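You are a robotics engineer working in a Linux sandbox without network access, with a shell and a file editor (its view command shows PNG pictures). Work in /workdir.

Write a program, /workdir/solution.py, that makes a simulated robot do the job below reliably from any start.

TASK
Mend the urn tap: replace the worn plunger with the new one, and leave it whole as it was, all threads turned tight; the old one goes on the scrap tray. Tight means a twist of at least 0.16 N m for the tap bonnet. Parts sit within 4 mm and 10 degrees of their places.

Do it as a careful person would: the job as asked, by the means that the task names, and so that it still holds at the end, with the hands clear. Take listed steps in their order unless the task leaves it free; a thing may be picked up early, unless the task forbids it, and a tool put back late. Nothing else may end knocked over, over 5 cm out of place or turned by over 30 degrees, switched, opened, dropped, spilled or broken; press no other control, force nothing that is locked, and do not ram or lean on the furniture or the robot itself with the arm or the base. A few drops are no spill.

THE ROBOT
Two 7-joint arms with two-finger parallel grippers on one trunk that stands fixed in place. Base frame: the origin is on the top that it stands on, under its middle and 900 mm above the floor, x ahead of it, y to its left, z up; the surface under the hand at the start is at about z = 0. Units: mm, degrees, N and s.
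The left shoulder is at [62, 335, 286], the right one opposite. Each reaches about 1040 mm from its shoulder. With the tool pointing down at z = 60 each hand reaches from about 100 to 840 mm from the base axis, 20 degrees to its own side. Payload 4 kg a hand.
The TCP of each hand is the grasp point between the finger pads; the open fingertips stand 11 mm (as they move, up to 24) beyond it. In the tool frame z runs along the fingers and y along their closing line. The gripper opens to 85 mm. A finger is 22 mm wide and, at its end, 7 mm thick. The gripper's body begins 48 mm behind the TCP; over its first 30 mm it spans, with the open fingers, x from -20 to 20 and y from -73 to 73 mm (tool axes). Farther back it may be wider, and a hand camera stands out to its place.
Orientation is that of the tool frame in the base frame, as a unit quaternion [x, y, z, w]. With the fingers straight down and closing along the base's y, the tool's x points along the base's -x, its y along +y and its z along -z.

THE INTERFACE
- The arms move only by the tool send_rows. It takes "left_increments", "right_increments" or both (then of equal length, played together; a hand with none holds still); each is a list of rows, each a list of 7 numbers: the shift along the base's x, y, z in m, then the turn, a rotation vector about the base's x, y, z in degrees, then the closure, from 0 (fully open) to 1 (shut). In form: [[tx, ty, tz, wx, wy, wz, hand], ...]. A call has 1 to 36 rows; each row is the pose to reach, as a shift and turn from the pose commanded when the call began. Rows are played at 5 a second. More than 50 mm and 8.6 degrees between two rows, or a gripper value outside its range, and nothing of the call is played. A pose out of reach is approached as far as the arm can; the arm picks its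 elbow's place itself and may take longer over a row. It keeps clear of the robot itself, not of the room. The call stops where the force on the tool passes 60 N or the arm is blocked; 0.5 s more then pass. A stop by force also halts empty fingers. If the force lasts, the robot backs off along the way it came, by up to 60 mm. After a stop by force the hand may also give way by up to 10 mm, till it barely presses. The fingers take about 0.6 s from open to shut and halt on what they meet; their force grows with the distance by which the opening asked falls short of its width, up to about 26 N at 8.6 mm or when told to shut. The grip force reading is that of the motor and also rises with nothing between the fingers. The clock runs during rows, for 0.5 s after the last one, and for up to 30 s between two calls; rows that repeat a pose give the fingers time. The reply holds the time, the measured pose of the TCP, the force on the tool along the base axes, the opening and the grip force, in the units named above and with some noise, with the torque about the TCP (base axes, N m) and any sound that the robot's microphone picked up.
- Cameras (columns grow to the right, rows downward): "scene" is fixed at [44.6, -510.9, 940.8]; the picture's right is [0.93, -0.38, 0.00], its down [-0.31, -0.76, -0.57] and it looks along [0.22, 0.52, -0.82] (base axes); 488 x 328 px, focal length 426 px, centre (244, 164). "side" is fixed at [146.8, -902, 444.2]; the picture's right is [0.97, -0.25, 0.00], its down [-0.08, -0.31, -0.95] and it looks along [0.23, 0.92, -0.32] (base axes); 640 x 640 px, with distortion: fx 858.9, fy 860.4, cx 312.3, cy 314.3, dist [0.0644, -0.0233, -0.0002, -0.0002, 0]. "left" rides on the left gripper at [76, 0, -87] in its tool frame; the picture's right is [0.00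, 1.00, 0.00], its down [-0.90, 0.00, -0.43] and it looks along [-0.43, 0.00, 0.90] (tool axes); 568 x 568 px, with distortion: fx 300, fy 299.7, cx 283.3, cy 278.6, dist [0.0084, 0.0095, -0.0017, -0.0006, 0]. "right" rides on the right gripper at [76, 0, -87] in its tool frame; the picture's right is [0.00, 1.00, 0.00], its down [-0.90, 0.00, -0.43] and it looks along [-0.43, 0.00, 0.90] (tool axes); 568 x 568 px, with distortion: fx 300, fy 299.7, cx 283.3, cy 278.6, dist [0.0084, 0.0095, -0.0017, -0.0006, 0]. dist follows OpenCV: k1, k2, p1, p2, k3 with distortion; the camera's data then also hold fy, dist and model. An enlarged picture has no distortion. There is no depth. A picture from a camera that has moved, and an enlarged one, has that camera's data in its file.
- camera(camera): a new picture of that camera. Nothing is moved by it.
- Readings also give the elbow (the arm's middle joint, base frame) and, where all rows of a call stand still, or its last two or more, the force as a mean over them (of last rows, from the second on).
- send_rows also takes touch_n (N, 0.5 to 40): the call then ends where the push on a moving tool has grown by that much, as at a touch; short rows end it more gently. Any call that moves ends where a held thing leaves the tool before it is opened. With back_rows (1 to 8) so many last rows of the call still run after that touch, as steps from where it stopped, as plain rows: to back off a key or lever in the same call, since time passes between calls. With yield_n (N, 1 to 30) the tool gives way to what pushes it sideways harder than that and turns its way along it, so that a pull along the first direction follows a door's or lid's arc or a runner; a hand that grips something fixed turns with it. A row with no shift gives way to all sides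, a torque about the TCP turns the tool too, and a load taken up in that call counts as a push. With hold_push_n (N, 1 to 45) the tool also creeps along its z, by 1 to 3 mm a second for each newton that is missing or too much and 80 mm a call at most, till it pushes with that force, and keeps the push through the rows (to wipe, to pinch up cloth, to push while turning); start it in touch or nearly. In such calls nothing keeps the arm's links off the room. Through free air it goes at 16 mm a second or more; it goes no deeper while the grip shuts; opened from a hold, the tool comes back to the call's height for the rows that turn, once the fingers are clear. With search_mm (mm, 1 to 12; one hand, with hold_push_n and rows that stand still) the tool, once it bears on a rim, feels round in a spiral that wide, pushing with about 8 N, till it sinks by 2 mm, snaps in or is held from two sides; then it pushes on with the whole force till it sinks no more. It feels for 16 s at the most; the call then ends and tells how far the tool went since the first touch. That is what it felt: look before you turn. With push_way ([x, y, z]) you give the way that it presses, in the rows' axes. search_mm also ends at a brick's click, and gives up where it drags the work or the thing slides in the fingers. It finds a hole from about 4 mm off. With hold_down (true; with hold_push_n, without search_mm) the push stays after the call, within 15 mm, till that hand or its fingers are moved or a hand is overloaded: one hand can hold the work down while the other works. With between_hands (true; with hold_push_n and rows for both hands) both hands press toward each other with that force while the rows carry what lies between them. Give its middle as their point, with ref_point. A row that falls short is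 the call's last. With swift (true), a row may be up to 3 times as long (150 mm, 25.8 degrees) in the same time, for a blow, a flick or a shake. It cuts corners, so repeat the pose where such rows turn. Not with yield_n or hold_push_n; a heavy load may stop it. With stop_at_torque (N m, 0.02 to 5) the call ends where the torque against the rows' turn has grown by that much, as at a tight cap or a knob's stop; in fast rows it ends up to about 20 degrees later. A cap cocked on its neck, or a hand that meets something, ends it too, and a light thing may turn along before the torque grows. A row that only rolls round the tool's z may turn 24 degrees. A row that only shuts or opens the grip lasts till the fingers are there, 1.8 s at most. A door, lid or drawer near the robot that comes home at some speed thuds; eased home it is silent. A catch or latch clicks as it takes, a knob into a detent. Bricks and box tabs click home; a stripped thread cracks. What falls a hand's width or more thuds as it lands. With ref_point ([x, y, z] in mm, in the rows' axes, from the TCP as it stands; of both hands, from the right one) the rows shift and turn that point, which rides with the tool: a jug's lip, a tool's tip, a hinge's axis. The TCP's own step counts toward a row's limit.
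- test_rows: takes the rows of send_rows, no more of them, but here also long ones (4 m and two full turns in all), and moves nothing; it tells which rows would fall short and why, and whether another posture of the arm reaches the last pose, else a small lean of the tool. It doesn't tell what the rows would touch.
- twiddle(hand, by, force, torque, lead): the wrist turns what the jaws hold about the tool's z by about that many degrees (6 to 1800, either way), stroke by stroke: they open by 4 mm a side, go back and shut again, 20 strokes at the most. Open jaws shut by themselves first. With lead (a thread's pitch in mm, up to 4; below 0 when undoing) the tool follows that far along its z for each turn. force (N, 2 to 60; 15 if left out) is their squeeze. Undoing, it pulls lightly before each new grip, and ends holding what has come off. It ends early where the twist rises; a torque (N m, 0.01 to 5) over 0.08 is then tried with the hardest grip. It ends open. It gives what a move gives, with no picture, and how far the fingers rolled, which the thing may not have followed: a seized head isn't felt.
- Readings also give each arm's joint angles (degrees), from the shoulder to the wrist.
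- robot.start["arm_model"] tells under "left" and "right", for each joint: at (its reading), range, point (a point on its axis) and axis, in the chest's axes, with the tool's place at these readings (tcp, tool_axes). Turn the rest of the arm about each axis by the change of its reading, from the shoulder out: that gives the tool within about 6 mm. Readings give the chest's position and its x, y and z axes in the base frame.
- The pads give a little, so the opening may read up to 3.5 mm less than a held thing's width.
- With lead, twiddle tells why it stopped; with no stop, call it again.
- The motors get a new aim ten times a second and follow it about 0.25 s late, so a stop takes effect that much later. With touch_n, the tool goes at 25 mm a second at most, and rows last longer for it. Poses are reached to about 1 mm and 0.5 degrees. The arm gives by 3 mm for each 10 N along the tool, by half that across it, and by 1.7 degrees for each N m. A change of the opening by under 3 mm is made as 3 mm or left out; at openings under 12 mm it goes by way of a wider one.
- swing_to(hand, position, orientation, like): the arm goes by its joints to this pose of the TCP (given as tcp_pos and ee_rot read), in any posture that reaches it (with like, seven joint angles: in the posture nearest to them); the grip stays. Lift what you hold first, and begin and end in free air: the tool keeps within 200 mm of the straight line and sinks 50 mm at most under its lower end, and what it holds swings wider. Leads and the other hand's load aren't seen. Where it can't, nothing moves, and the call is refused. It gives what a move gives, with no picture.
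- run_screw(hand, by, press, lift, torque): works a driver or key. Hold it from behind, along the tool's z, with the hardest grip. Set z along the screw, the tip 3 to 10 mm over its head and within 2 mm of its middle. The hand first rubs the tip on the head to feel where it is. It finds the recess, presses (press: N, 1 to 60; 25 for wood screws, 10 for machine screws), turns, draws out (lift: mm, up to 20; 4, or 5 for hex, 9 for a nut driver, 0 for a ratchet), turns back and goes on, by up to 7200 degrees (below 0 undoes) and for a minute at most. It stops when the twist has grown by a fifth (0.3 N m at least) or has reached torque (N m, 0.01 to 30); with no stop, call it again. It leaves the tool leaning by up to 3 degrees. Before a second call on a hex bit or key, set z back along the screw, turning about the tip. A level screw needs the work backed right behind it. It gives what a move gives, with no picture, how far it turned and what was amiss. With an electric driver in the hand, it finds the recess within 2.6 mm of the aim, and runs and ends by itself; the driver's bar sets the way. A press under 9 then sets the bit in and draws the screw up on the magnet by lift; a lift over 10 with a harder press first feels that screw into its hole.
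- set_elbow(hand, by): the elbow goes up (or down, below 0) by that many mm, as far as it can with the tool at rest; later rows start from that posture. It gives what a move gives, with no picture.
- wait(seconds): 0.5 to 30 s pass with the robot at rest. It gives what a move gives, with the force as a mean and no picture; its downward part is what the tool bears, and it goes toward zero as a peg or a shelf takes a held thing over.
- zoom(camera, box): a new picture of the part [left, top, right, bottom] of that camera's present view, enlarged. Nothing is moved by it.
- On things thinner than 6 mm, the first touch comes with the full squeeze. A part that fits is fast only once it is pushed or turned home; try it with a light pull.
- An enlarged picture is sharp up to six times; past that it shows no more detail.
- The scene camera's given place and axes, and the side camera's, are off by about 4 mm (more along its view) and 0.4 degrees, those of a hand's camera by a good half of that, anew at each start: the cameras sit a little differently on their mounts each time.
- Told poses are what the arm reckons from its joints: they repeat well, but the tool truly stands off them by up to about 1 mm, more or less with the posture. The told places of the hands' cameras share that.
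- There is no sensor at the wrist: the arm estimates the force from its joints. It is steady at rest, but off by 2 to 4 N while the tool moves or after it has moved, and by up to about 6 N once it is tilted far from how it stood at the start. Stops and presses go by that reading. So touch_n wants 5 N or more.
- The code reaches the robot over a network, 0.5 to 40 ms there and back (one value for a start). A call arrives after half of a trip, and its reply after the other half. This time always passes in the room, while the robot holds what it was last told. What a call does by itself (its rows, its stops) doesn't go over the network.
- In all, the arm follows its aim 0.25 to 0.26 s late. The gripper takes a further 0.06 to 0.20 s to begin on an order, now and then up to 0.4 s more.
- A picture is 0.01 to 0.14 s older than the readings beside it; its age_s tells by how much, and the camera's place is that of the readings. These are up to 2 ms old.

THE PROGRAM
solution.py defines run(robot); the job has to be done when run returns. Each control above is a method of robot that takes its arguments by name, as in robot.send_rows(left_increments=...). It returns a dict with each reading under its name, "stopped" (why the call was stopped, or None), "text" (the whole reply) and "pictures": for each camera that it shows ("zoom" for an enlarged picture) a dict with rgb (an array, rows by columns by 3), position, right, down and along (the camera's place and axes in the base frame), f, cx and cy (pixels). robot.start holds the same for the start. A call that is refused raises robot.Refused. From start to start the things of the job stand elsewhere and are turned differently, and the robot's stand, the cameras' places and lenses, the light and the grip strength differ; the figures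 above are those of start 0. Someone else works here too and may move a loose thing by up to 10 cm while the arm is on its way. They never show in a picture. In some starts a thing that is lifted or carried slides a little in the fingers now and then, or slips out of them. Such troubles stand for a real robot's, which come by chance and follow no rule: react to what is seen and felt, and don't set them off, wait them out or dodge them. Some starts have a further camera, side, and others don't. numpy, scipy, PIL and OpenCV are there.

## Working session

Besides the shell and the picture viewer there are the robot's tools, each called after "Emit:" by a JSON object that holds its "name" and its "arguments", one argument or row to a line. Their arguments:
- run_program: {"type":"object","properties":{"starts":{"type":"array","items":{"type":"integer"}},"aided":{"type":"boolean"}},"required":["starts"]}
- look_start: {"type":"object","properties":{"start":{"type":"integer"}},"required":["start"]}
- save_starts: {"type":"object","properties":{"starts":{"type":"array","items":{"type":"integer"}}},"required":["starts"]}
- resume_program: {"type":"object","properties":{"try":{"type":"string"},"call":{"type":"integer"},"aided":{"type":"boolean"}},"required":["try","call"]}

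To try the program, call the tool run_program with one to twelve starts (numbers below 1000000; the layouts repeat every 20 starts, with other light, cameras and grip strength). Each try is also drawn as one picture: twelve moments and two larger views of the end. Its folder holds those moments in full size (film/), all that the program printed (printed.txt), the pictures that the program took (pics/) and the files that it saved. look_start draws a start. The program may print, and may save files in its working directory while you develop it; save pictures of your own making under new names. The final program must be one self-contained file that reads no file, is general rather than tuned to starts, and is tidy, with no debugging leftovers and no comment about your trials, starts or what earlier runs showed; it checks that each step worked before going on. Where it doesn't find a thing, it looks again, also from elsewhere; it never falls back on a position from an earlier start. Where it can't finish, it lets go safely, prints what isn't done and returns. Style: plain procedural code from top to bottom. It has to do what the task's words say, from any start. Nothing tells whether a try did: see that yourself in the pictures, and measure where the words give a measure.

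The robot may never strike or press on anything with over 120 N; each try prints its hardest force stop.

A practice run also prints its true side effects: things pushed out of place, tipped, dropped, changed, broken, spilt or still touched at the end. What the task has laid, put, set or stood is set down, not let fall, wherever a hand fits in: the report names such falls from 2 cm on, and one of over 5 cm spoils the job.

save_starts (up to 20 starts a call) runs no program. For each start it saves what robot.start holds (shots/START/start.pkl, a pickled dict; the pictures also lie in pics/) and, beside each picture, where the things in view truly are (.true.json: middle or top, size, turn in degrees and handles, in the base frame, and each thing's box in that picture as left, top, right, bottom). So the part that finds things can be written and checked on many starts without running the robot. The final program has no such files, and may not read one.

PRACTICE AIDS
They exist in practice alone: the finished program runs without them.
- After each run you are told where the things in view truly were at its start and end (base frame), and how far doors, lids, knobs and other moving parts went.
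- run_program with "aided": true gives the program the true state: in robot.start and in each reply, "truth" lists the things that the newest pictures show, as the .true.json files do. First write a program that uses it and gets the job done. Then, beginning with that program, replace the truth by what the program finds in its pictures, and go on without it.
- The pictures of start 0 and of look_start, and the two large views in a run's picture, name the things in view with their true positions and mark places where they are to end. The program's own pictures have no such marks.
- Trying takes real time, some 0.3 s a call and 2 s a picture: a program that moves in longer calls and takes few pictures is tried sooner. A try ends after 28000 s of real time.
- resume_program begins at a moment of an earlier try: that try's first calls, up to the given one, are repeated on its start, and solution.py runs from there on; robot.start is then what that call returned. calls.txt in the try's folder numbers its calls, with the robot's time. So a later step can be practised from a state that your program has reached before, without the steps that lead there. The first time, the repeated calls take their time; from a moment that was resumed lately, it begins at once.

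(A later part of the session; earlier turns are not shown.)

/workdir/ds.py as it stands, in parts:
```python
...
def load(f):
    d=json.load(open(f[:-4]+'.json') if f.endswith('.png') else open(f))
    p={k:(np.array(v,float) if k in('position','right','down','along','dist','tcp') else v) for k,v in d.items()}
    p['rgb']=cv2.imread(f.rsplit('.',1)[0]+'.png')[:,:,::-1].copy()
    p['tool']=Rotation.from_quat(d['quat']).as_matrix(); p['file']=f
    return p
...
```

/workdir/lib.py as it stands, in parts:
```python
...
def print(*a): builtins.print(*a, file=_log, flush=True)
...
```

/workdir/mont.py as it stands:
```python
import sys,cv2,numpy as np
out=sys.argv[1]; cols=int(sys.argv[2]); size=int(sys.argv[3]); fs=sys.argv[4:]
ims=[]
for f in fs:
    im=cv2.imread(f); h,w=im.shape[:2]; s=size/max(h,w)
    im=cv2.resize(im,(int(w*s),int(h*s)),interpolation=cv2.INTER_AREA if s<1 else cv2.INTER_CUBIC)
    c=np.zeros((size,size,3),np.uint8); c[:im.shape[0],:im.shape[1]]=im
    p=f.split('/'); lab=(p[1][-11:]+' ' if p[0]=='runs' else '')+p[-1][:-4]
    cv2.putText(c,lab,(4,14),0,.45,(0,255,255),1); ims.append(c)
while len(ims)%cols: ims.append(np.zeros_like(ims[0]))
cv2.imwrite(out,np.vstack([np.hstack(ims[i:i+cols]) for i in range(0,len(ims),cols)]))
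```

View /workdir/tmp/m.png

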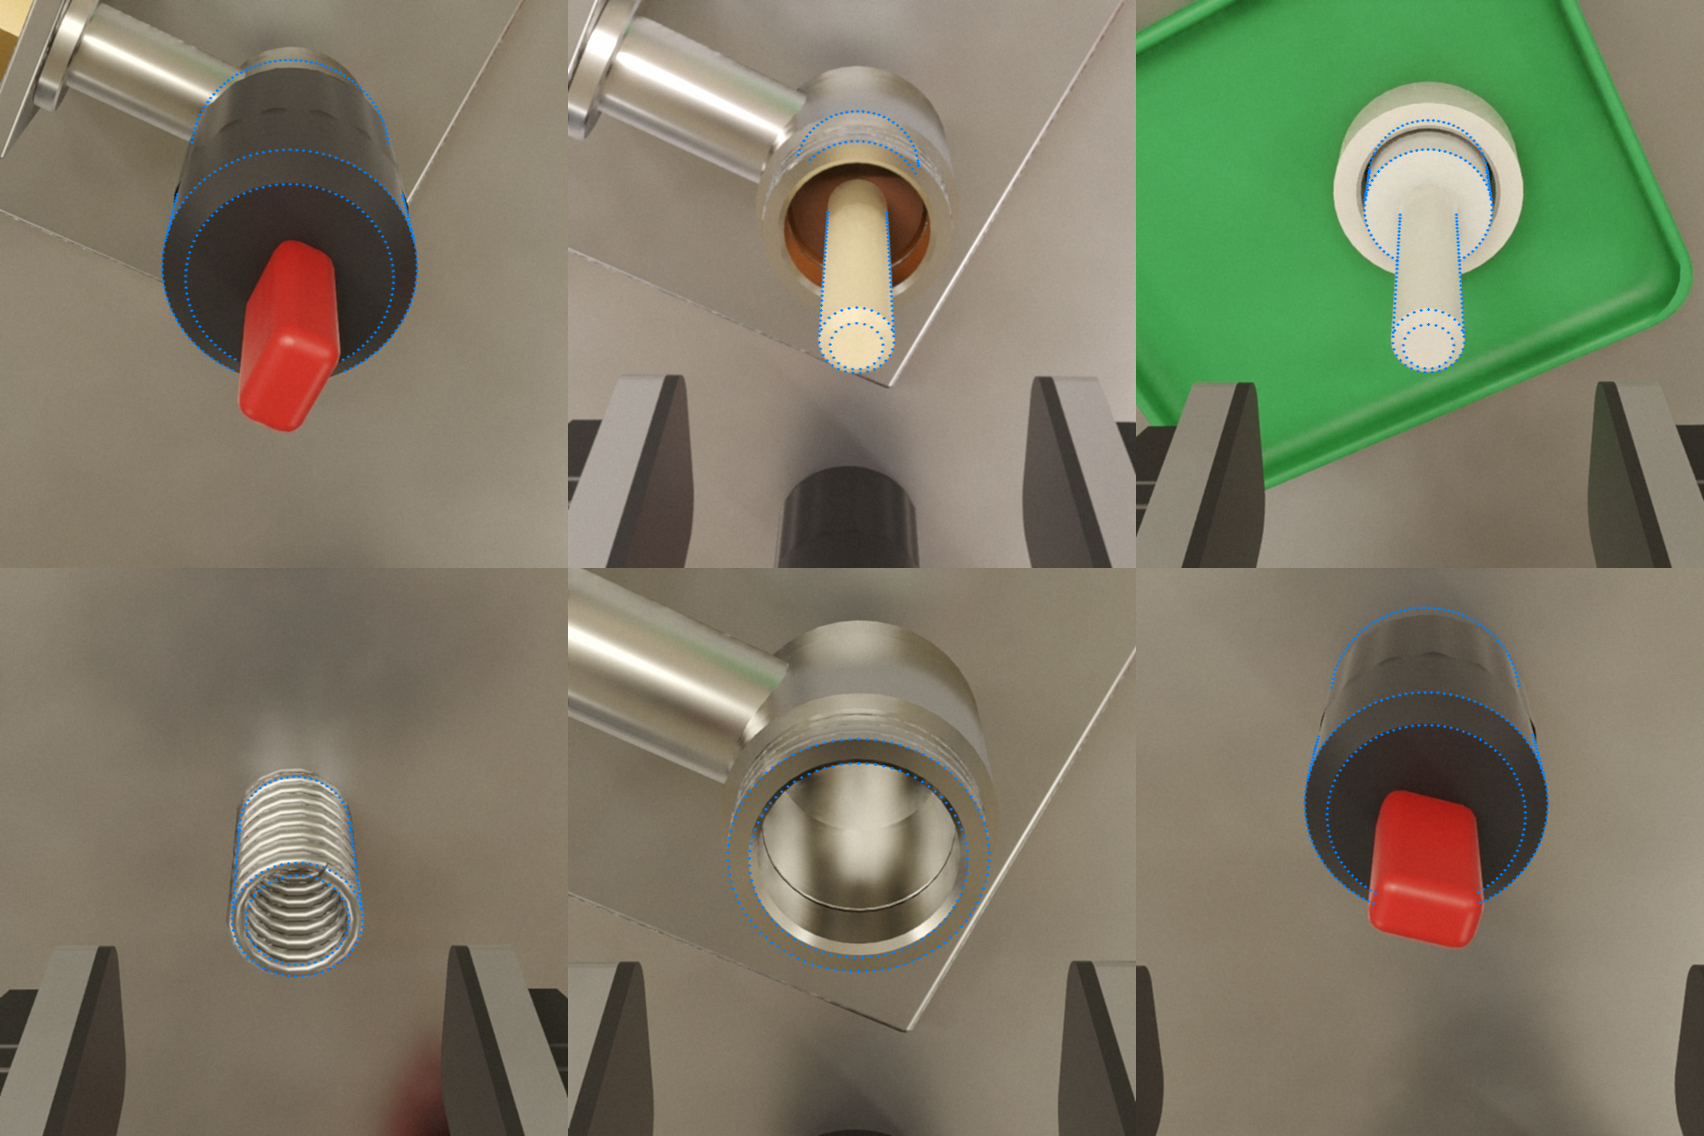

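```bash
cd /workdir && ls && cat lib.py && cat body.py
```

```text
body.py
ds.py
lib.py
mont.py
pics
runs
shots
solution.py
start0
t1.py
tmp
vis.py
import numpy as np, cv2, math, pickle
from scipy.spatial.transform import Rotation as Rot

S = {}
_log = open('log.txt','w')
import builtins
def print(*a): builtins.print(*a, file=_log, flush=True)
def note(r):
    S['r'] = {**S.get('r', {}), **r}
    r = S['r']
    return r
def pose(hand):
    r = S['r']
    return np.array(r[hand+'_tcp_pos'], float), Rot.from_quat(r[hand+'_ee_rot'])
def down(yaw=0.0, pitch=0.0):
    return Rot.from_euler('z', yaw, degrees=True) * Rot.from_euler('y', pitch, degrees=True) * Rot.from_quat([0, 1, 0, 0])
def yaw_of(R):
    x = R.apply([-1,0,0]); return math.degrees(math.atan2(x[1], x[0]))
def show(tag, r, hand='left'):
    h = hand
    extra = [l[:110] for l in r['text'].split('\n') if not l.startswith(('left','right','chest','time'))]
    print('%s t=%.0f' % (tag, r['time']), r[h+'_tcp_pos'], 'yaw %.1f' % yaw_of(Rot.from_quat(r[h+'_ee_rot'])), 'F', r[h+'_contact_force'], 'Mz', r[h+'_moment'][2], 'g', r[h+'_finger_gap'], r[h+'_gripper_force'], extra or '')
def begin(robot):
    S['robot'] = robot
    note(robot.start)
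    for h in ('left','right'):
        S[h] = list(pose(h)) + [1.0 if robot.start[h+'_gripper_force']>5 else 1-robot.start[h+'_finger_gap']/85.2]
def go(hand, p=None, R=None, grip=None, step=40, turn=8, extra=0, **kw):
    robot = S['robot']
    p0, R0, g0 = S[hand]
    p = p0 if p is None else np.array(p, float)
    R = R0 if R is None else R
    g = g0 if grip is None else grip
    w = (R * R0.inv()).as_rotvec(degrees=True)
    n = max(1, math.ceil(np.linalg.norm(p-p0)/step), math.ceil(np.linalg.norm(w)/turn))
    done = 0
    while done < n:
        m = min(36-extra, n-done)
        rows = [list((p-p0)/1000*k/n)+list(w*k/n)+[g] for k in range(1, m+1)]
        rows += [rows[-1]]*extra
        r = note(robot.send_rows(**{hand+'_increments': [[float(x) for x in q] for q in rows]}, **kw))
        done += m
        if r['stopped']:
            S[hand] = list(pose(hand)) + [g]
            return r
    S[hand] = [p, R, g]
    return r
def project(pic, P):
    P = np.atleast_2d(np.array(P, float)) - pic['position']
    z = P @ pic['along']; x = P @ pic['right']/z; y = P @ pic['down']/z
    if 'dist' in pic:
        k1,k2,p1,p2,k3 = pic['dist']; r2 = x*x+y*y; s = 1+k1*r2+k2*r2*r2+k3*r2**3
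        x, y = x*s+2*p1*x*y+p2*(r2+2*x*x), y*s+p1*(r2+2*y*y)+2*p2*x*y
    return np.stack([pic['cx']+pic['f']*x, pic['cy']+pic.get('fy',pic['f'])*y], 1)
def zoom(cam, pic, P, half):
    u, v = project(pic, P)[0]
    H, W = pic['rgb'].shape[:2]
    u = min(max(u, half), W-half); v = min(max(v, half), H-half)
    r = S['robot'].zoom(camera=cam, box=[int(u-half), int(v-half), int(u+half), int(v+half)])
    return r['pictures']['zoom']
def truth(r, name):
    t = r['truth']
    if isinstance(t, dict): t = t['things']
    for x in t:
        if x['name'] == name: return x

SIDE0 = {k:(np.array(v) if isinstance(v,list) else v) for k,v in {'position': [146.8, -902.0, 444.2], 'right': [0.969, -0.2469, 0.0], 'down': [-0.0799, -0.3136, -0.9462], 'along': [0.2336, 0.9169, -0.3237], 'f': 858.9, 'cx': 312.3, 'cy': 314.3, 'fy': 860.4, 'dist': [0.0644, -0.0233, -0.0002, -0.0002, 0.0], 'model': 'radial', 'age_s': 0.06}.items()}
def tw(hand, **kw):
    r = note(S['robot'].twiddle(hand=hand, **kw))
    S[hand] = list(pose(hand)) + [1.0 if r[hand+'_gripper_force']>5 else 1-r[hand+'_finger_gap']/85.2]
    show('twiddle %s' % kw, r, hand)
    return r
def tr(r, only=''):
    for t in r.get('truth', []):
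        if only in t['name'] and t['name'] not in ('urn tap leaflet','chopping board','scrap tray','spares tray','urn tap body'): print('      T', t['name'], t['centre'], t['yaw'], t['tilt'], t['foot_top_z'])
def sidez(only='', P=(225,-71,130), half=70):
    c = project(SIDE0, P)[0]
    tr(S['robot'].zoom(camera='side', box=[int(x) for x in np.r_[c-half, c+half]]), only)

def handz(P, half=60, h='left'):
    pic = S['robot'].camera(camera=h)['pictures'][h]
    return zoom(h, pic, P, half)
def gap(mm): return 1-mm/85.2
def roll(hand, by, dz, step=20, grip=None, extra=0, **kw):
    p0, R0, g0 = S[hand]
    g = g0 if grip is None else grip
    n = max(1, math.ceil(abs(by)/step))
    rows = [[0,0,dz/1000*k/n,0,0,by*k/n,g] for k in range(1,n+1)]
    rows += [rows[-1]]*extra
    r = note(S['robot'].send_rows(**{hand+'_increments': rows}, **kw))
    S[hand] = list(pose(hand))+[g] if r['stopped'] else [p0+[0,0,dz], Rot.from_euler('z',by,degrees=True)*R0, g]
    return r
import json
def log(tag, hand, r, pic):
    S['n'] = S.get('n', 0)+1
    name = 'd%03d_%s' % (S['n'], tag)
    cv2.imwrite(name+'.png', pic['rgb'][:,:,::-1])
    d = {k:(v.tolist() if hasattr(v,'tolist') else v) for k,v in pic.items() if k!='rgb'}
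    d.update(hand=hand, tcp=r[hand+'_tcp_pos'], quat=r[hand+'_ee_rot'], gap=r[hand+'_finger_gap'], truth=r.get('truth'))
    json.dump(d, open(name+'.json','w'))
def snap(tag, h):
    r = note(S['robot'].camera(camera=h)); S['intr'+h] = r['pictures'][h]
    log(tag, h, r, r['pictures'][h]); know(r); return r
def know(r):
    for t in r.get('truth', []):
        old = S.setdefault('T', {}).get(t['name'])
        if old and t['name'] in ('scrap tray','spares tray','urn tap body','chopping board','urn tap leaflet') and np.linalg.norm(np.array(old['centre'])-t['centre'])>3:
            print('!! MOVED', t['name'], old['centre'], t['centre'], old['yaw'], t['yaw'], 't', r['time'])
        S['T'][t['name']] = t
def close(tag, h, P, size):
    p, R = pose(h)
    pic = dict(S['intr'+h]); pic['position'] = p+R.apply([76,0,-87]); pic['right'] = R.apply([0,1,0]); pic['down'] = R.apply([-.903,0,-.43]); pic['along'] = R.apply([-.43,0,.903])
    half = max(48, size*pic['f']/((np.array(P)-pic['position'])@pic['along']))
    u, v = np.clip(project(pic, P)[0], half, 568-half)
    r = note(S['robot'].zoom(camera=h, box=[int(u-half), int(v-half), int(u-half)+int(2*half), int(v-half)+int(2*half)]))
    log(tag, h, r, r['pictures']['zoom']); know(r); return r
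def xy(name): return np.array(S['T'][name]['centre'][:2])

def home(h):
    s = 1 if h == 'left' else -1
    p = pose(h)[0]
    go(h, [p[0], p[1], max(p[2], 380)])
    go(h, [360, s*max(s*p[1], 250), 400])
    r = note(S['robot'].swing_to(hand=h, position=[340, s*400, 380], orientation=list(down(179).as_quat()), like=[-13, 0, 0, 100, 0, 80, 13*s]))
    S[h] = list(pose(h))+[0.0]
    print('home', h, r['time'], r[h+'_joint angles'], r[h+'_tcp_pos'], r['stopped'])
class Lost(Exception): pass
def at(p, z): return [p[0], p[1], z]
def carry(h, name, p, **kw):
    t0 = S['r']['time']
    r = go(h, p, **kw); know(r)
    t = truth(r, name)
    if t:
        q, R = pose(h); off = R.inv().apply(np.array(t['centre'])-q).round(1)
        old = S.get('off')
        if old is not None and (np.linalg.norm(old[0]-off) > 2 or abs(old[1]-t['tilt'])>2): print('!! SLID', name, old, off, t['tilt'], 't', t0, r['time'], 'tcp', q)
        S['off'] = (off, t['tilt'])
    if (r['stopped'] and 'changed by as much' not in r['stopped']) or r[h+'_finger_gap'] < 5:
        print('!! STOP', name, r['stopped'], 't0', t0); show('   ', r, h); tr(r, name)
        r = note(S['robot'].wait(seconds=3)); show('   ', r, h); tr(r, name)
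        snap('lost', h); tr(S['r'], name)
        go(h, [pose(h)[0][0]+30, pose(h)[0][1], 300], grip=0); snap('lost2', h); tr(S['r'], name)
        raise Lost()
    return r
def take(h, name, z, opening):
    p = xy(name); top = S['T'][name]['foot_top_z'][1]
    go(h, at(p, 225), grip=gap(opening)); go(h, at(p, top+45), extra=1)
    close('over_'+name.replace(' ','_'), h, at(p, top-20), 45)
    if name == 'new plunger' and np.linalg.norm(xy(name)-p) > 3: print('!! MOVED new', p, xy(name))
    if np.linalg.norm(xy(name)-p) > 3:
        print('!! MOVED', name, p, xy(name)); snap('moved', h); p = xy(name); go(h, at(p, top+45), extra=1)
    go(h, at(p, z), step=20, extra=1)
    r = go(h, grip=1, extra=1); show('grip '+name, r, h); S['off'] = None
    carry(h, name, at(p, z))
    return p
def put(h, name, p, z, opening, force=7):
    carry(h, name, at(p, z+12), extra=1)
    r = carry(h, name, at(p, z-10), step=3, touch_n=force); show('put '+name, r, h)
    r = go(h, grip=gap(opening), extra=1); tr(r, name)
    go(h, at(p, 225))
def away(h):
    s = 1 if h == 'left' else -1
    go(h, at(S[h][0], max(260, S[h][0][2]))); go(h, [340, s*420, 380], down(179))
def run(robot):
    try: job(robot)
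    except Lost: pass
    except Exception:
        import traceback; print(traceback.format_exc()); builtins.print('EXC')
def job(robot):
    begin(robot); know(robot.start)
    for h in ('left','right'): S['intr'+h] = robot.start['pictures'][h]
    first = 'left' if pose('left')[0][1] > -pose('right')[0][1] else 'right'
    home(first); home('left' if first == 'right' else 'right')
    go('left', [330,0,380], down(179), extra=1)
    snap('survey', 'left')
    T = S['T']; tap = xy('tap bonnet'); yaw0 = T['tap bonnet']['yaw']
    def clear(p, more):
        ds = [np.linalg.norm(p-xy('urn tap body'))-90, np.linalg.norm(p-xy('scrap tray'))-95, np.linalg.norm(p-xy('new plunger'))-90, np.linalg.norm(p)-130, np.linalg.norm(p-[60,330])-110, np.linalg.norm(p-[60,-330])-110, p[0]-80]
        for n in ('urn tap leaflet','chopping board'):
            if n in T:
                q = Rot.from_euler('z', -T[n]['yaw'], degrees=True).apply(at(p-xy(n),0))[:2]
                ds.append(np.linalg.norm(np.maximum(np.abs(q)-np.array(T[n]['size'][:2])/2, 0))-20)
        return min(ds+[np.linalg.norm(p-m)-40 for m in more])
    spots = []
    for k in range(2):
        c = [tap+r*np.array([math.cos(a), math.sin(a)]) for r in range(120,260,10) for a in np.arange(0,6.28,.1)]
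        spots.append(max(c, key=lambda p: min(clear(p, spots), 55)-0.1*np.linalg.norm(p-tap)))
    print('spots', spots, [clear(p, []) for p in spots])
    h = 'left'
    for yaw, z in ((179,225),(85,225),(85,290),(175,290),(265,290),(265,225)):
        go(h, at(tap, z), down(yaw), extra=1); close('cal', h, at(tap, 150), 45)
        if np.linalg.norm(xy('tap bonnet')-tap) > 3: print('!! MOVED tap'); tap = xy('tap bonnet')
    for i in range(7):
        go(h, grip=gap(58))
        roll(h, 85-yaw_of(S[h][1])%360, 0, step=24)
        if i == 0: go(h, at(tap, 140), step=20, extra=1)
        go(h, grip=1, extra=1)
        r = roll(h, 180, 1.25, step=15); know(r)
        if i in (0,6): show('undo', r); tr(r, 'bonnet')
        if i >= 5:
            z = S[h][0][2]
            r = go(h, at(tap, z+4), step=2, extra=2); show('pull', r); tr(r, 'bonnet')
            if r['left_contact_force'][2] > -6: break
            go(h, at(tap, z))
    S['off'] = None
    carry(h, 'tap bonnet', S[h][0]); carry(h, 'tap bonnet', at(tap, 205), step=15)
    close('held_tap_bonnet', h, at(tap, 205), 60)
    carry(h, 'tap bonnet', at(spots[0], 205), R=down(179))
    put(h, 'tap bonnet', spots[0], 50, 62)
    go(h, at(tap, 225)); snap('open', h)
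    take(h, 'tap spring', 128, 40)
    carry(h, 'tap spring', at(tap, 190), step=15); close('held_tap_spring', h, at(tap, 168), 35)
    carry(h, 'tap spring', at(spots[1], 190)); put(h, 'tap spring', spots[1], 40, 40)
    away('left'); h = 'right'
    take(h, 'worn plunger', 135, 40)
    carry(h, 'worn plunger', at(tap, 185), step=10); close('held_worn', h, at(tap, 150), 45)
    carry(h, 'worn plunger', at(xy('scrap tray'), 185), extra=1); snap('tray', h)
    carry(h, 'worn plunger', at(xy('scrap tray'), 185))
    put(h, 'worn plunger', xy('scrap tray'), 73, 40); close('scrapped', h, at(xy('scrap tray'), 30), 90)
    away('right'); h = 'left'
    go(h, at(tap, 225)); go(h, at(tap, 160), extra=1); close('empty', h, at(tap, 100), 35); go(h, at(tap, 225))
    go(h, at(xy('new plunger'), 225)); snap('spares', h)
    p = take(h, 'new plunger', 73, 40)
    carry(h, 'new plunger', at(p, 110), step=15); carry(h, 'new plunger', at(p, 185)); carry(h, 'new plunger', at(tap, 185), extra=1)
    close('held_new_plunger', h, at(tap, 140), 50)
    carry(h, 'new plunger', at(tap, 175))
    r = carry(h, 'new plunger', at(tap, 125), step=3, touch_n=16); show('insert', r); go(h, grip=gap(40), extra=1); go(h, at(tap, 183), extra=1)
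    close('fitted_new', h, at(tap, 118), 45); tr(S['r'], 'new'); go(h, at(tap, 225))
    go(h, at(xy('tap spring'), 225)); snap('parked', h)
    p = take(h, 'tap spring', 40, 40)
    carry(h, 'tap spring', at(p, 190)); carry(h, 'tap spring', at(tap, 190), extra=1); close('held_tap_spring', h, at(tap, 160), 40)
    r = carry(h, 'tap spring', at(tap, 120), step=3, touch_n=7); show('spring on', r); go(h, grip=gap(40), extra=1); go(h, at(tap, 183), extra=1)
    close('fitted_spring', h, at(tap, 118), 45); tr(S['r'], 'spring'); go(h, at(tap, 225))
    go(h, at(xy('tap bonnet'), 225)); snap('parked', h)
    p = take(h, 'tap bonnet', 50, 62)
    carry(h, 'tap bonnet', at(p, 205))
    d = (yaw0-3-S['T']['tap bonnet']['yaw']+90) % 180-90
    carry(h, 'tap bonnet', at(tap, 205), R=down(179+d), extra=1); close('held_tap_bonnet', h, at(tap, 195), 60)
    r = carry(h, 'tap bonnet', at(tap, 140), step=3, touch_n=7); show('bonnet on', r); tr(r, 'bonnet')
    left = 1080-50
    while left > 1:
        by = min(left, yaw_of(S[h][1])%360-80); left -= by
        r = roll(h, -by, -by/360*2.5, step=15)
        go(h, grip=gap(58)); roll(h, (260 if left > 1 else 200)-yaw_of(S[h][1])%360, 0, step=24)
        if left > 1: go(h, grip=1, extra=1)
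    r = tw(h, by=200, force=30, lead=2.5, torque=0.3); tr(r, 'bonnet'); print('yaw0', yaw0)
    go(h, at(tap, 225)); close('done', h, at(tap, 150), 45)
```

```bash
cd /workdir && cat vis.py && cat ds.py && cat t1.py && ls runs/013_start3 | head -80
```

```text
import math
import cv2
import numpy as np
from scipy.spatial.transform import Rotation

UP = np.array([0.0, 0.0, 1.0])
SHAPES = {
    'bonnet': [(20, 0), (20, 56), (16, 60), (7, 60), (7, 90)],
    'plunger': [(8, 0), (11.5, 5), (11.5, 22), (5, 22), (5, 70.5), (3.5, 72)],
    'spring': [(9.5, 1), (9.5, 33)],
    'neck': [(16, 90), (16, 99), (15, 100)],
}
RINGS = {
    'bonnet': [(20, 0), (20, 56), (16, 60)],
    'plunger': [(8, 0), (11.5, 5), (11.5, 22), (5, 70.5), (3.5, 72)],
    'spring': [(9.5, 1), (9.5, 33), (7.5, 33)],
    'neck': [(16, 99), (13.3, 100), (12.3, 99)],
}
SIDES = {
    'bonnet': [(20, 35, 56)],
    'plunger': [(11.5, 5, 22), (5, 24, 70)],
    'spring': [(9.5, 1, 33)],
    'neck': [],
}

def unit(v):
    return v / np.linalg.norm(v, axis=-1, keepdims=True)

def project(pic, points):
    rel = np.asarray(points, float) - pic['position']
    depth = np.maximum(rel @ pic['along'], 1.0)
    x, y = rel @ pic['right'] / depth, rel @ pic['down'] / depth
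    if 'dist' in pic:
        k1, k2, p1, p2, k3 = pic['dist']
        r2 = x * x + y * y
        s = 1 + r2 * (k1 + r2 * (k2 + r2 * k3))
        x, y = x * s + 2 * p1 * x * y + p2 * (r2 + 2 * x * x), y * s + p1 * (r2 + 2 * y * y) + 2 * p2 * x * y
    return np.stack([pic['cx'] + pic['f'] * x, pic['cy'] + pic.get('fy', pic['f']) * y], -1)

def sample(image, pixels):
    flat = pixels.reshape(-1, pixels.shape[-2], 2).astype(np.float32)
    out = cv2.remap(image, flat[..., 0], flat[..., 1], cv2.INTER_LINEAR, borderMode=cv2.BORDER_REPLICATE)
    return out.reshape(pixels.shape[:-1] + image.shape[2:])

def fingertip(gap):
    return math.sqrt(57.15 ** 2 - (gap / 2 - 5.3) ** 2) - 32.8

def inside_part(shape, foot, axis, points):
    radii, heights = np.array(SHAPES[shape], float).T
    rel = points - foot
    along = rel @ axis
    off = np.linalg.norm(rel - along[..., None] * axis, axis=-1)
    return (along > heights[0]) & (along < heights[-1] - 0.2) & (off < np.interp(along, heights + 1e-3 * np.arange(len(radii)), radii) - 0.25)

def inside_gripper(pic, points):
    x, y, z = np.moveaxis((points - pic['tcp']) @ pic['tool'], -1, 0)
    x, y, half, tip = abs(x), abs(y), pic['gap'] / 2, fingertip(pic['gap'])
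    pads = (x < 12) & (y > half - 1.2) & (y < half + 14) & (z < tip + 1)
    links = (x < 21) & (y > half - 1.2) & (y < 75) & (z < tip - 36)
    return pads | links | ((x < 38) & (y < 75) & (z < -47))

def outline(pic, shape, foot, axis, hiders=(), spacing=1.0):
    """Points on the edges of a round part that this picture can show, and the edges' directions."""
    towards = pic['position'] - foot
    front = towards - (towards @ axis) * axis + 1e-6 * np.cross(axis, [0.3, 0.5, 0.8])
    distance = np.linalg.norm(front)
    front = front / distance
    side = np.cross(axis, front)
    points, ways, tags = [], [], []
    for k, (radius, height) in enumerate(RINGS[shape]):
        turn = np.linspace(0, 2 * np.pi, max(12, int(2 * np.pi * radius / spacing)), endpoint=False)[:, None]
        points.append(foot + height * axis + radius * (np.cos(turn) * front + np.sin(turn) * side))
        ways.append(np.cos(turn) * side - np.sin(turn) * front)
        tags += [k] * len(turn)
    for k, (radius, low, high) in enumerate(SIDES[shape]):
        if distance > 1.3 * radius:
            heights = np.arange(low + 1, high, 1.5 * spacing)[:, None]
            for sign in (-1, 1):
                out = radius / distance * front + sign * math.sqrt(1 - (radius / distance) ** 2) * side
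                points.append(foot + heights * axis + radius * out)
                ways.append(np.tile(axis, (len(heights), 1)))
                tags += [10 + k] * len(heights)
    points, ways, tags = np.vstack(points), np.vstack(ways), np.array(tags)
    rays = points[:, None] + unit(pic['position'] - points)[:, None] * np.geomspace(0.8, 130, 50)[:, None]
    hidden = inside_part(shape, foot, axis, rays)
    for other in hiders:
        hidden |= inside_part(*other, rays)
    if 'tcp' in pic:
        hidden |= inside_gripper(pic, rays)
    pixels = project(pic, points)
    shown = ~hidden.any(1) & (pixels > 3).all(1) & (pixels < np.array(pic['rgb'].shape[1::-1]) - 4).all(1)
    outline.tags = tags[shown]
    return points[shown], ways[shown]

def normals(pic, points, ways):
    pixels = project(pic, points)
    tangent = unit(project(pic, points + 0.1 * ways) - pixels + 1e-9)
    return pixels, tangent[:, ::-1] * [1, -1]

def edge_offsets(pic, pixels, normal, width):
    """How far along its normal the nearest strong edge lies from each pixel, and its strength."""
    if 'smooth' not in pic:
        pic['smooth'] = cv2.GaussianBlur(np.log(pic['rgb'].astype(np.float32) + 25), (0, 0), 1.0)
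    steps = np.arange(-math.ceil(width) - 1, math.ceil(width) + 1.1, 0.5)
    line = pixels[:, None] + steps[:, None] * normal[:, None]
    tangent = (normal[:, ::-1] * [1, -1])[:, None]
    profile = sum(sample(pic['smooth'], line + k * tangent) for k in (-3, -1.5, 0, 1.5, 3)) / 5
    slope = np.linalg.norm(profile[:, 2:] - profile[:, :-2], axis=-1)
    steps = steps[1:-1]
    peak = (slope[:, 1:-1] >= slope[:, :-2]) & (slope[:, 1:-1] > slope[:, 2:])
    best = 1 + np.argmax(peak * np.sqrt(slope[:, 1:-1]) * np.exp(-0.8 * (steps[1:-1] / width) ** 2), 1)
    rows = np.arange(len(best))
    before, at, after = slope[rows, best - 1], slope[rows, best], slope[rows, best + 1]
    shift = np.clip(0.5 * (before - after) / np.minimum(before - 2 * at + after, -1e-9), -0.5, 0.5)
    return steps[best] + 0.5 * shift, at * peak[rows, best - 1]

def fit(pic, shape, foot, axis, frame, spread, hiders=(), widths=(2.0, 1.2, 0.7, 0.5, 0.4), pivot=0.0):
    """Moves a part's outline onto the picture's edges. Spread: how far it may shift along and turn about the frame's axes."""
    spread = np.array(spread, float)
    start, state, share = foot + pivot * axis, np.zeros(6), 0.0
    first_axis = axis
    for width in widths:
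        points, ways = outline(pic, shape, foot, axis, hiders)
        if len(points) < 15:
            return foot, axis, 0.0
        centre = foot + pivot * axis
        scale = pic['f'] / np.linalg.norm(points - pic['position'], axis=1).mean()
        pixels, normal = normals(pic, points, ways)
        offset, strength = edge_offsets(pic, pixels, normal, max(2.0, width * scale))
        moves = [np.tile(e, (len(points), 1)) for e in frame.T] + [np.cross(np.radians(e), points - centre) for e in frame.T]
        slopes = np.stack([((project(pic, points + 0.1 * m) - pixels) * normal).sum(1) * 10 for m in moves], 1) * spread
        noise, step = max(0.7, 0.25 * width * scale), np.zeros(6)
        for _ in range(6):
            miss = (offset - slopes @ step) / noise
            weight = np.minimum(strength / 0.03, 1) / (1 + miss ** 2) / (4 * noise ** 2)
            step = np.linalg.solve(slopes.T @ (weight[:, None] * slopes) + np.eye(6), slopes.T @ (weight * offset) - state)
        state += step
        axis = Rotation.from_rotvec(frame @ (state * spread)[3:], degrees=True).apply(first_axis)
        foot = start + frame @ (state * spread)[:3] - pivot * axis
        left = offset - slopes @ step
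        share = np.mean((abs(left) < max(1.2, 0.3 * scale)) & (strength > 0.012))
    fit.last = (points, ways, normal, left / scale, strength, outline.tags)
    return foot, axis, share

def scan(pic, shape, foot, axis, shifts, hiders=(), blur=0.6):
    """For each shift of the part, how well its outline runs along the picture's edges (0 to 1)."""
    points, ways = outline(pic, shape, foot, axis, hiders, spacing=2.0)
    if len(points) < 12:
        return np.zeros(len(shifts))
    sigma = round(max(0.7, blur * pic['f'] / np.linalg.norm(foot - pic['position'])), 0) or 0.7
    if sigma not in pic:
        smooth = cv2.GaussianBlur(np.log(pic['rgb'].astype(np.float32) + 25), (0, 0), sigma)
        gx, gy = cv2.Sobel(smooth, -1, 1, 0, scale=sigma / 8), cv2.Sobel(smooth, -1, 0, 1, scale=sigma / 8)
        xx, yy, xy = (gx * gx).sum(2), (gy * gy).sum(2), (gx * gy).sum(2)
        pic[sigma] = np.dstack([xx - yy, 2 * xy]) / (xx + yy + 0.03 ** 2)[..., None]
    normal = normals(pic, points, ways)[1]
    doubled = np.stack([normal[:, 0] ** 2 - normal[:, 1] ** 2, 2 * normal[:, 0] * normal[:, 1]], 1)
    return (sample(pic[sigma], project(pic, points + shifts[:, None])) * doubled).sum(2).mean(1)

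def grid(radius, step, a=(1, 0, 0), b=(0, 1, 0)):
    ticks = np.arange(-radius, radius + 1e-6, step)
    return (ticks[:, None, None] * np.array(a, float) + ticks[None, :, None] * np.array(b, float)).reshape(-1, 3)
import json,glob,cv2,numpy as np
from vis import *
def load(f):
    d=json.load(open(f[:-4]+'.json') if f.endswith('.png') else open(f))
    p={k:(np.array(v,float) if k in('position','right','down','along','dist','tcp') else v) for k,v in d.items()}
    p['rgb']=cv2.imread(f.rsplit('.',1)[0]+'.png')[:,:,::-1].copy()
    p['tool']=Rotation.from_quat(d['quat']).as_matrix(); p['file']=f
    return p
def true(p,name):
    for t in p['truth'] or []:
        if t['name']==name: return t
def tfoot(p,name):
    t=true(p,name); return np.array(t['centre'])-[0,0,t['size'][2]/2]
def draw(p,items,scale=1):
    im=cv2.resize(p['rgb'][:,:,::-1],None,fx=scale,fy=scale,interpolation=cv2.INTER_CUBIC)
    for pts,col in items:
        for u,v in project(p,pts): cv2.circle(im,(int(((u+.5)*scale-.5)*16),int(((v+.5)*scale-.5)*16)),12,col,-1,cv2.LINE_AA,4)
    return im
def sheet(ims,cols,name='tmp/m.png',size=None):
    if size: ims=[cv2.resize(i,(size,size),interpolation=cv2.INTER_AREA) for i in ims]
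    ims=list(ims)
    while len(ims)%cols: ims.append(np.zeros_like(ims[0]))
    cv2.imwrite(name,np.vstack([np.hstack(ims[i:i+cols]) for i in range(0,len(ims),cols)]))
RUNS=sorted(glob.glob('runs/012_*')+glob.glob('runs/013_*'))
from ds import *
ims=[]
for tag,shape,name,n in (('cal','bonnet','tap bonnet',0),('over_worn_plunger','plunger','worn plunger',0),('over_new_plunger','plunger','new plunger',0),('over_tap_spring','spring','tap spring',1),('empty','neck',None,0),('over_tap_bonnet','bonnet','tap bonnet',0)):
    p=load(sorted(glob.glob('runs/013_start3/d*_%s.png'%tag))[n])
    foot=tfoot(p,name) if name else np.array([326,12,0.])
    hid=[('neck',np.array([326,12,0.]),UP)] if 'worn' in tag else []
    g=grid(8,.5); s=scan(p,shape,foot,UP,g,hid); f0=foot+g[s.argmax()]
    f,a,q=fit(p,shape,f0,UP,np.eye(3),[2,2,3,.1,.1,.1],hid)
    print(tag,s.max().round(2),(f0-foot),(f-foot).round(2),round(q,2))
    ims.append(draw(p,[(fit.last[0],(255,128,0))]))
sheet(ims,3)
calls.txt
d001_survey.json
d001_survey.png
d002_cal.json
d002_cal.png
d003_cal.json
d003_cal.png
d004_cal.json
d004_cal.png
d005_cal.json
d005_cal.png
d006_cal.json
d006_cal.png
d007_cal.json
d007_cal.png
d008_held_tap_bonnet.json
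d008_held_tap_bonnet.png
d009_open.json
d009_open.png
d010_over_tap_spring.json
d010_over_tap_spring.png
d011_held_tap_spring.json
d011_held_tap_spring.png
d012_over_worn_plunger.json
d012_over_worn_plunger.png
d013_held_worn.json
d013_held_worn.png
d014_tray.json
d014_tray.png
d015_scrapped.json
d015_scrapped.png
d016_empty.json
d016_empty.png
d017_spares.json
d017_spares.png
d018_over_new_plunger.json
d018_over_new_plunger.png
d019_held_new_plunger.json
d019_held_new_plunger.png
d020_fitted_new.json
d020_fitted_new.png
d021_parked.json
d021_parked.png
d022_over_tap_spring.json
d022_over_tap_spring.png
d023_held_tap_spring.json
d023_held_tap_spring.png
d024_fitted_spring.json
d024_fitted_spring.png
d025_parked.json
d025_parked.png
d026_over_tap_bonnet.json
d026_over_tap_bonnet.png
d027_held_tap_bonnet.json
d027_held_tap_bonnet.png
d028_done.json
d028_done.png
film
film.png
log.txt
pics
printed.txt
solution.py
```

```bash
cd /workdir && mkdir -p tmp && python3 mont.py tmp/m.png 4 420 runs/013_start3/d001_survey.png runs/013_start3/d002_cal.png runs/013_start3/d008_*.png runs/013_start3/d010_*.png runs/013_start3/d011_*.png runs/013_start3/d012_*.png runs/013_start3/d013_*.png runs/013_start3/d016_*.png runs/013_start3/d018_*.png runs/013_start3/d019_*.png runs/013_start3/d023_*.png runs/013_start3/d027_*.png; python3 -c "
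import json
d=json.load(open('runs/013_start3/d019_held_new_plunger.json'))
for k,v in d.items():
    print(k, v if k!='truth' else '')
for t in d['truth']: print(t)
"; cat runs/013_start3/log.txt
```

```text
position [400.4, 9.8, 272.7]
right [-0.0167, -0.9999, 0.0019]
down [-0.9026, 0.0158, 0.4302]
along [-0.4302, 0.0054, -0.9027]
f 864.4
cx 288.9
cy 226.1
age_s 0.118
hand left
tcp [324.9, 11.5, 185.6]
quat [1.0, -0.009, -0.001, 0.001]
gap 10.0
truth 
{'name': 'urn tap body', 'centre': [332.0, 26.0, 50.0], 'size': [140.0, 120.0, 100.0], 'yaw': -27.0, 'tilt': 0, 'foot_top_z': [0.0, 100.0]}
{'name': 'new plunger', 'centre': [326.0, 12.0, 152.0], 'size': [23.0, 23.0, 72.0], 'yaw': -65.0, 'tilt': 0, 'foot_top_z': [116.0, 188.0]}
{'name': 'tap spring', 'centre': [366.0, -122.0, 17.0], 'size': [20.0, 19.0, 34.0], 'yaw': -28.0, 'tilt': 0, 'foot_top_z': [0.0, 34.0]}
{'name': 'tap bonnet', 'centre': [184.0, 17.0, 45.0], 'size': [42.0, 42.0, 90.0], 'yaw': -106.0, 'tilt': 0, 'foot_top_z': [0.0, 90.0]}
{'name': 'worn plunger', 'centre': [225.0, -193.0, 40.0], 'size': [23.0, 23.0, 72.0], 'yaw': -27.0, 'tilt': 0, 'foot_top_z': [4.0, 76.0]}
{'name': 'scrap tray', 'centre': [223.0, -196.0, 15.0], 'size': [130.0, 140.0, 30.0], 'yaw': 78.0, 'tilt': 0, 'foot_top_z': [0.0, 30.0]}
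{'name': 'spares tray', 'centre': [294.0, 275.0, 9.0], 'size': [120.0, 100.0, 18.0], 'yaw': -65.0, 'tilt': 0, 'foot_top_z': [0.0, 18.0]}
{'name': 'urn tap leaflet', 'centre': [626.0, 151.0, 133.0], 'size': [420.0, 193.0, 265.0], 'yaw': -89.0, 'tilt': 0, 'foot_top_z': [0.0, 265.0]}
home right 11.0 [4.8, -4.0, 17.5, 96.7, 1.2, 87.2, 11.7] [340.2, -399.6, 380.5] None
home left 21.2 [-17.7, -3.3, -2.9, 96.2, -0.3, 87.2, 15.8] [339.9, 400.7, 380.2] None
spots [array([186.12107896,  17.82129274]), array([ 365.71270596, -122.24939845])] [np.float64(56.10801092246999), np.float64(62.0343075924026)]
undo t=48 [326.1, 13.3, 142.5] yaw -94.8 F [-3.0, 6.1, 4.6] Mz -0.1 g 41.5 31.6 
      T tap bonnet [326.0, 12.0, 137.0] 153.0 0 [92.0, 182.0]
pull t=95 [325.5, 11.6, 151.1] yaw -94.9 F [-0.9, 0.8, -0.9] Mz -0.12 g 40.4 31.9 
      T tap bonnet [325.0, 10.0, 145.0] -21.0 1 [100.0, 190.0]
put tap bonnet t=104 [187.2, 17.3, 51.4] yaw 179.1 F [-0.9, 1.4, 1.7] Mz -0.1 g 40.4 32.2 ['stopped in row 6 (left hand): the force on the tool changed by as much as was asked; the commanded pose now li']
      T tap bonnet [184.0, 17.0, 45.0] -106.0 0 [0.0, 90.0]
grip tap spring t=114 [324.5, 11.8, 128.4] yaw 179.1 F [-0.8, 0.3, -0.4] Mz 0.03 g 19.6 32.7 
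put tap spring t=121 [365.2, -122.6, 40.7] yaw 179.0 F [-1.2, 0.6, 0.6] Mz -0.04 g 19.6 31.8 ['stopped in row 7 (left hand): the force on the tool changed by as much as was asked; the commanded pose now li']
      T tap spring [366.0, -122.0, 17.0] -28.0 0 [0.0, 34.0]
grip worn plunger t=136 [326.5, 12.3, 135.0] yaw 179.1 F [2.0, 0.5, 0.1] Mz 0.05 g 10.0 31.8 
put worn plunger t=146 [226.2, -193.2, 73.0] yaw 178.9 F [-0.5, -0.5, 4.5] Mz 0.06 g 10.0 31.6 ['stopped in row 7 (right hand): the force on the tool changed by as much as was asked; the commanded pose now l']
      T worn plunger [225.0, -193.0, 40.0] -27.0 0 [4.0, 76.0]
grip new plunger t=165 [301.8, 257.1, 73.7] yaw 179.1 F [-0.7, 1.1, -0.6] Mz -0.16 g 10.0 32.0 
insert t=175 [324.6, 11.7, 135.8] yaw 179.0 F [-0.4, 0.9, 1.2] Mz -0.16 g 10.0 31.7 ['stopped in row 17 (left hand): the force on the tool changed by as much as was asked; the commanded pose now l']
      T new plunger [326.0, 12.0, 102.0] -65.0 0 [66.0, 138.0]
grip tap spring t=186 [366.5, -121.3, 40.2] yaw 179.0 F [-0.3, 1.0, 0.0] Mz -0.05 g 19.6 31.9 
spring on t=195 [326.9, 12.1, 127.2] yaw 179.0 F [-1.6, 0.4, 0.9] Mz -0.16 g 19.6 31.6 ['stopped in row 23 (left hand): the force on the tool changed by as much as was asked; the commanded pose now l']
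      T tap spring [327.0, 12.0, 105.0] -29.0 0 [88.0, 122.0]
grip tap bonnet t=206 [183.9, 17.4, 50.5] yaw 179.0 F [-0.6, 0.4, 0.0] Mz -0.11 g 40.4 31.4 
bonnet on t=215 [325.8, 11.2, 148.2] yaw -105.2 F [-1.5, -0.9, 0.5] Mz -0.05 g 40.4 31.5 ['stopped in row 22 (left hand): the force on the tool changed by as much as was asked; the commanded pose now l']
      T tap bonnet [325.0, 12.0, 143.0] -30.0 0 [98.0, 188.0]
twiddle {'by': 200, 'force': 30, 'lead': 2.5, 'torque': 0.3} t=278 [326.6, 11.5, 141.4] yaw -171.4 F [0.1, 1.2, -0.1] Mz -0.08 g 62.8 0.1 ['fingers rolled: 41.0', 'strokes: 2', 'stopped: the twist at the wrist rose to the torque asked for']
      T tap bonnet [326.0, 12.0, 135.0] -28.0 0 [90.0, 180.0]
yaw0 -27.0
```

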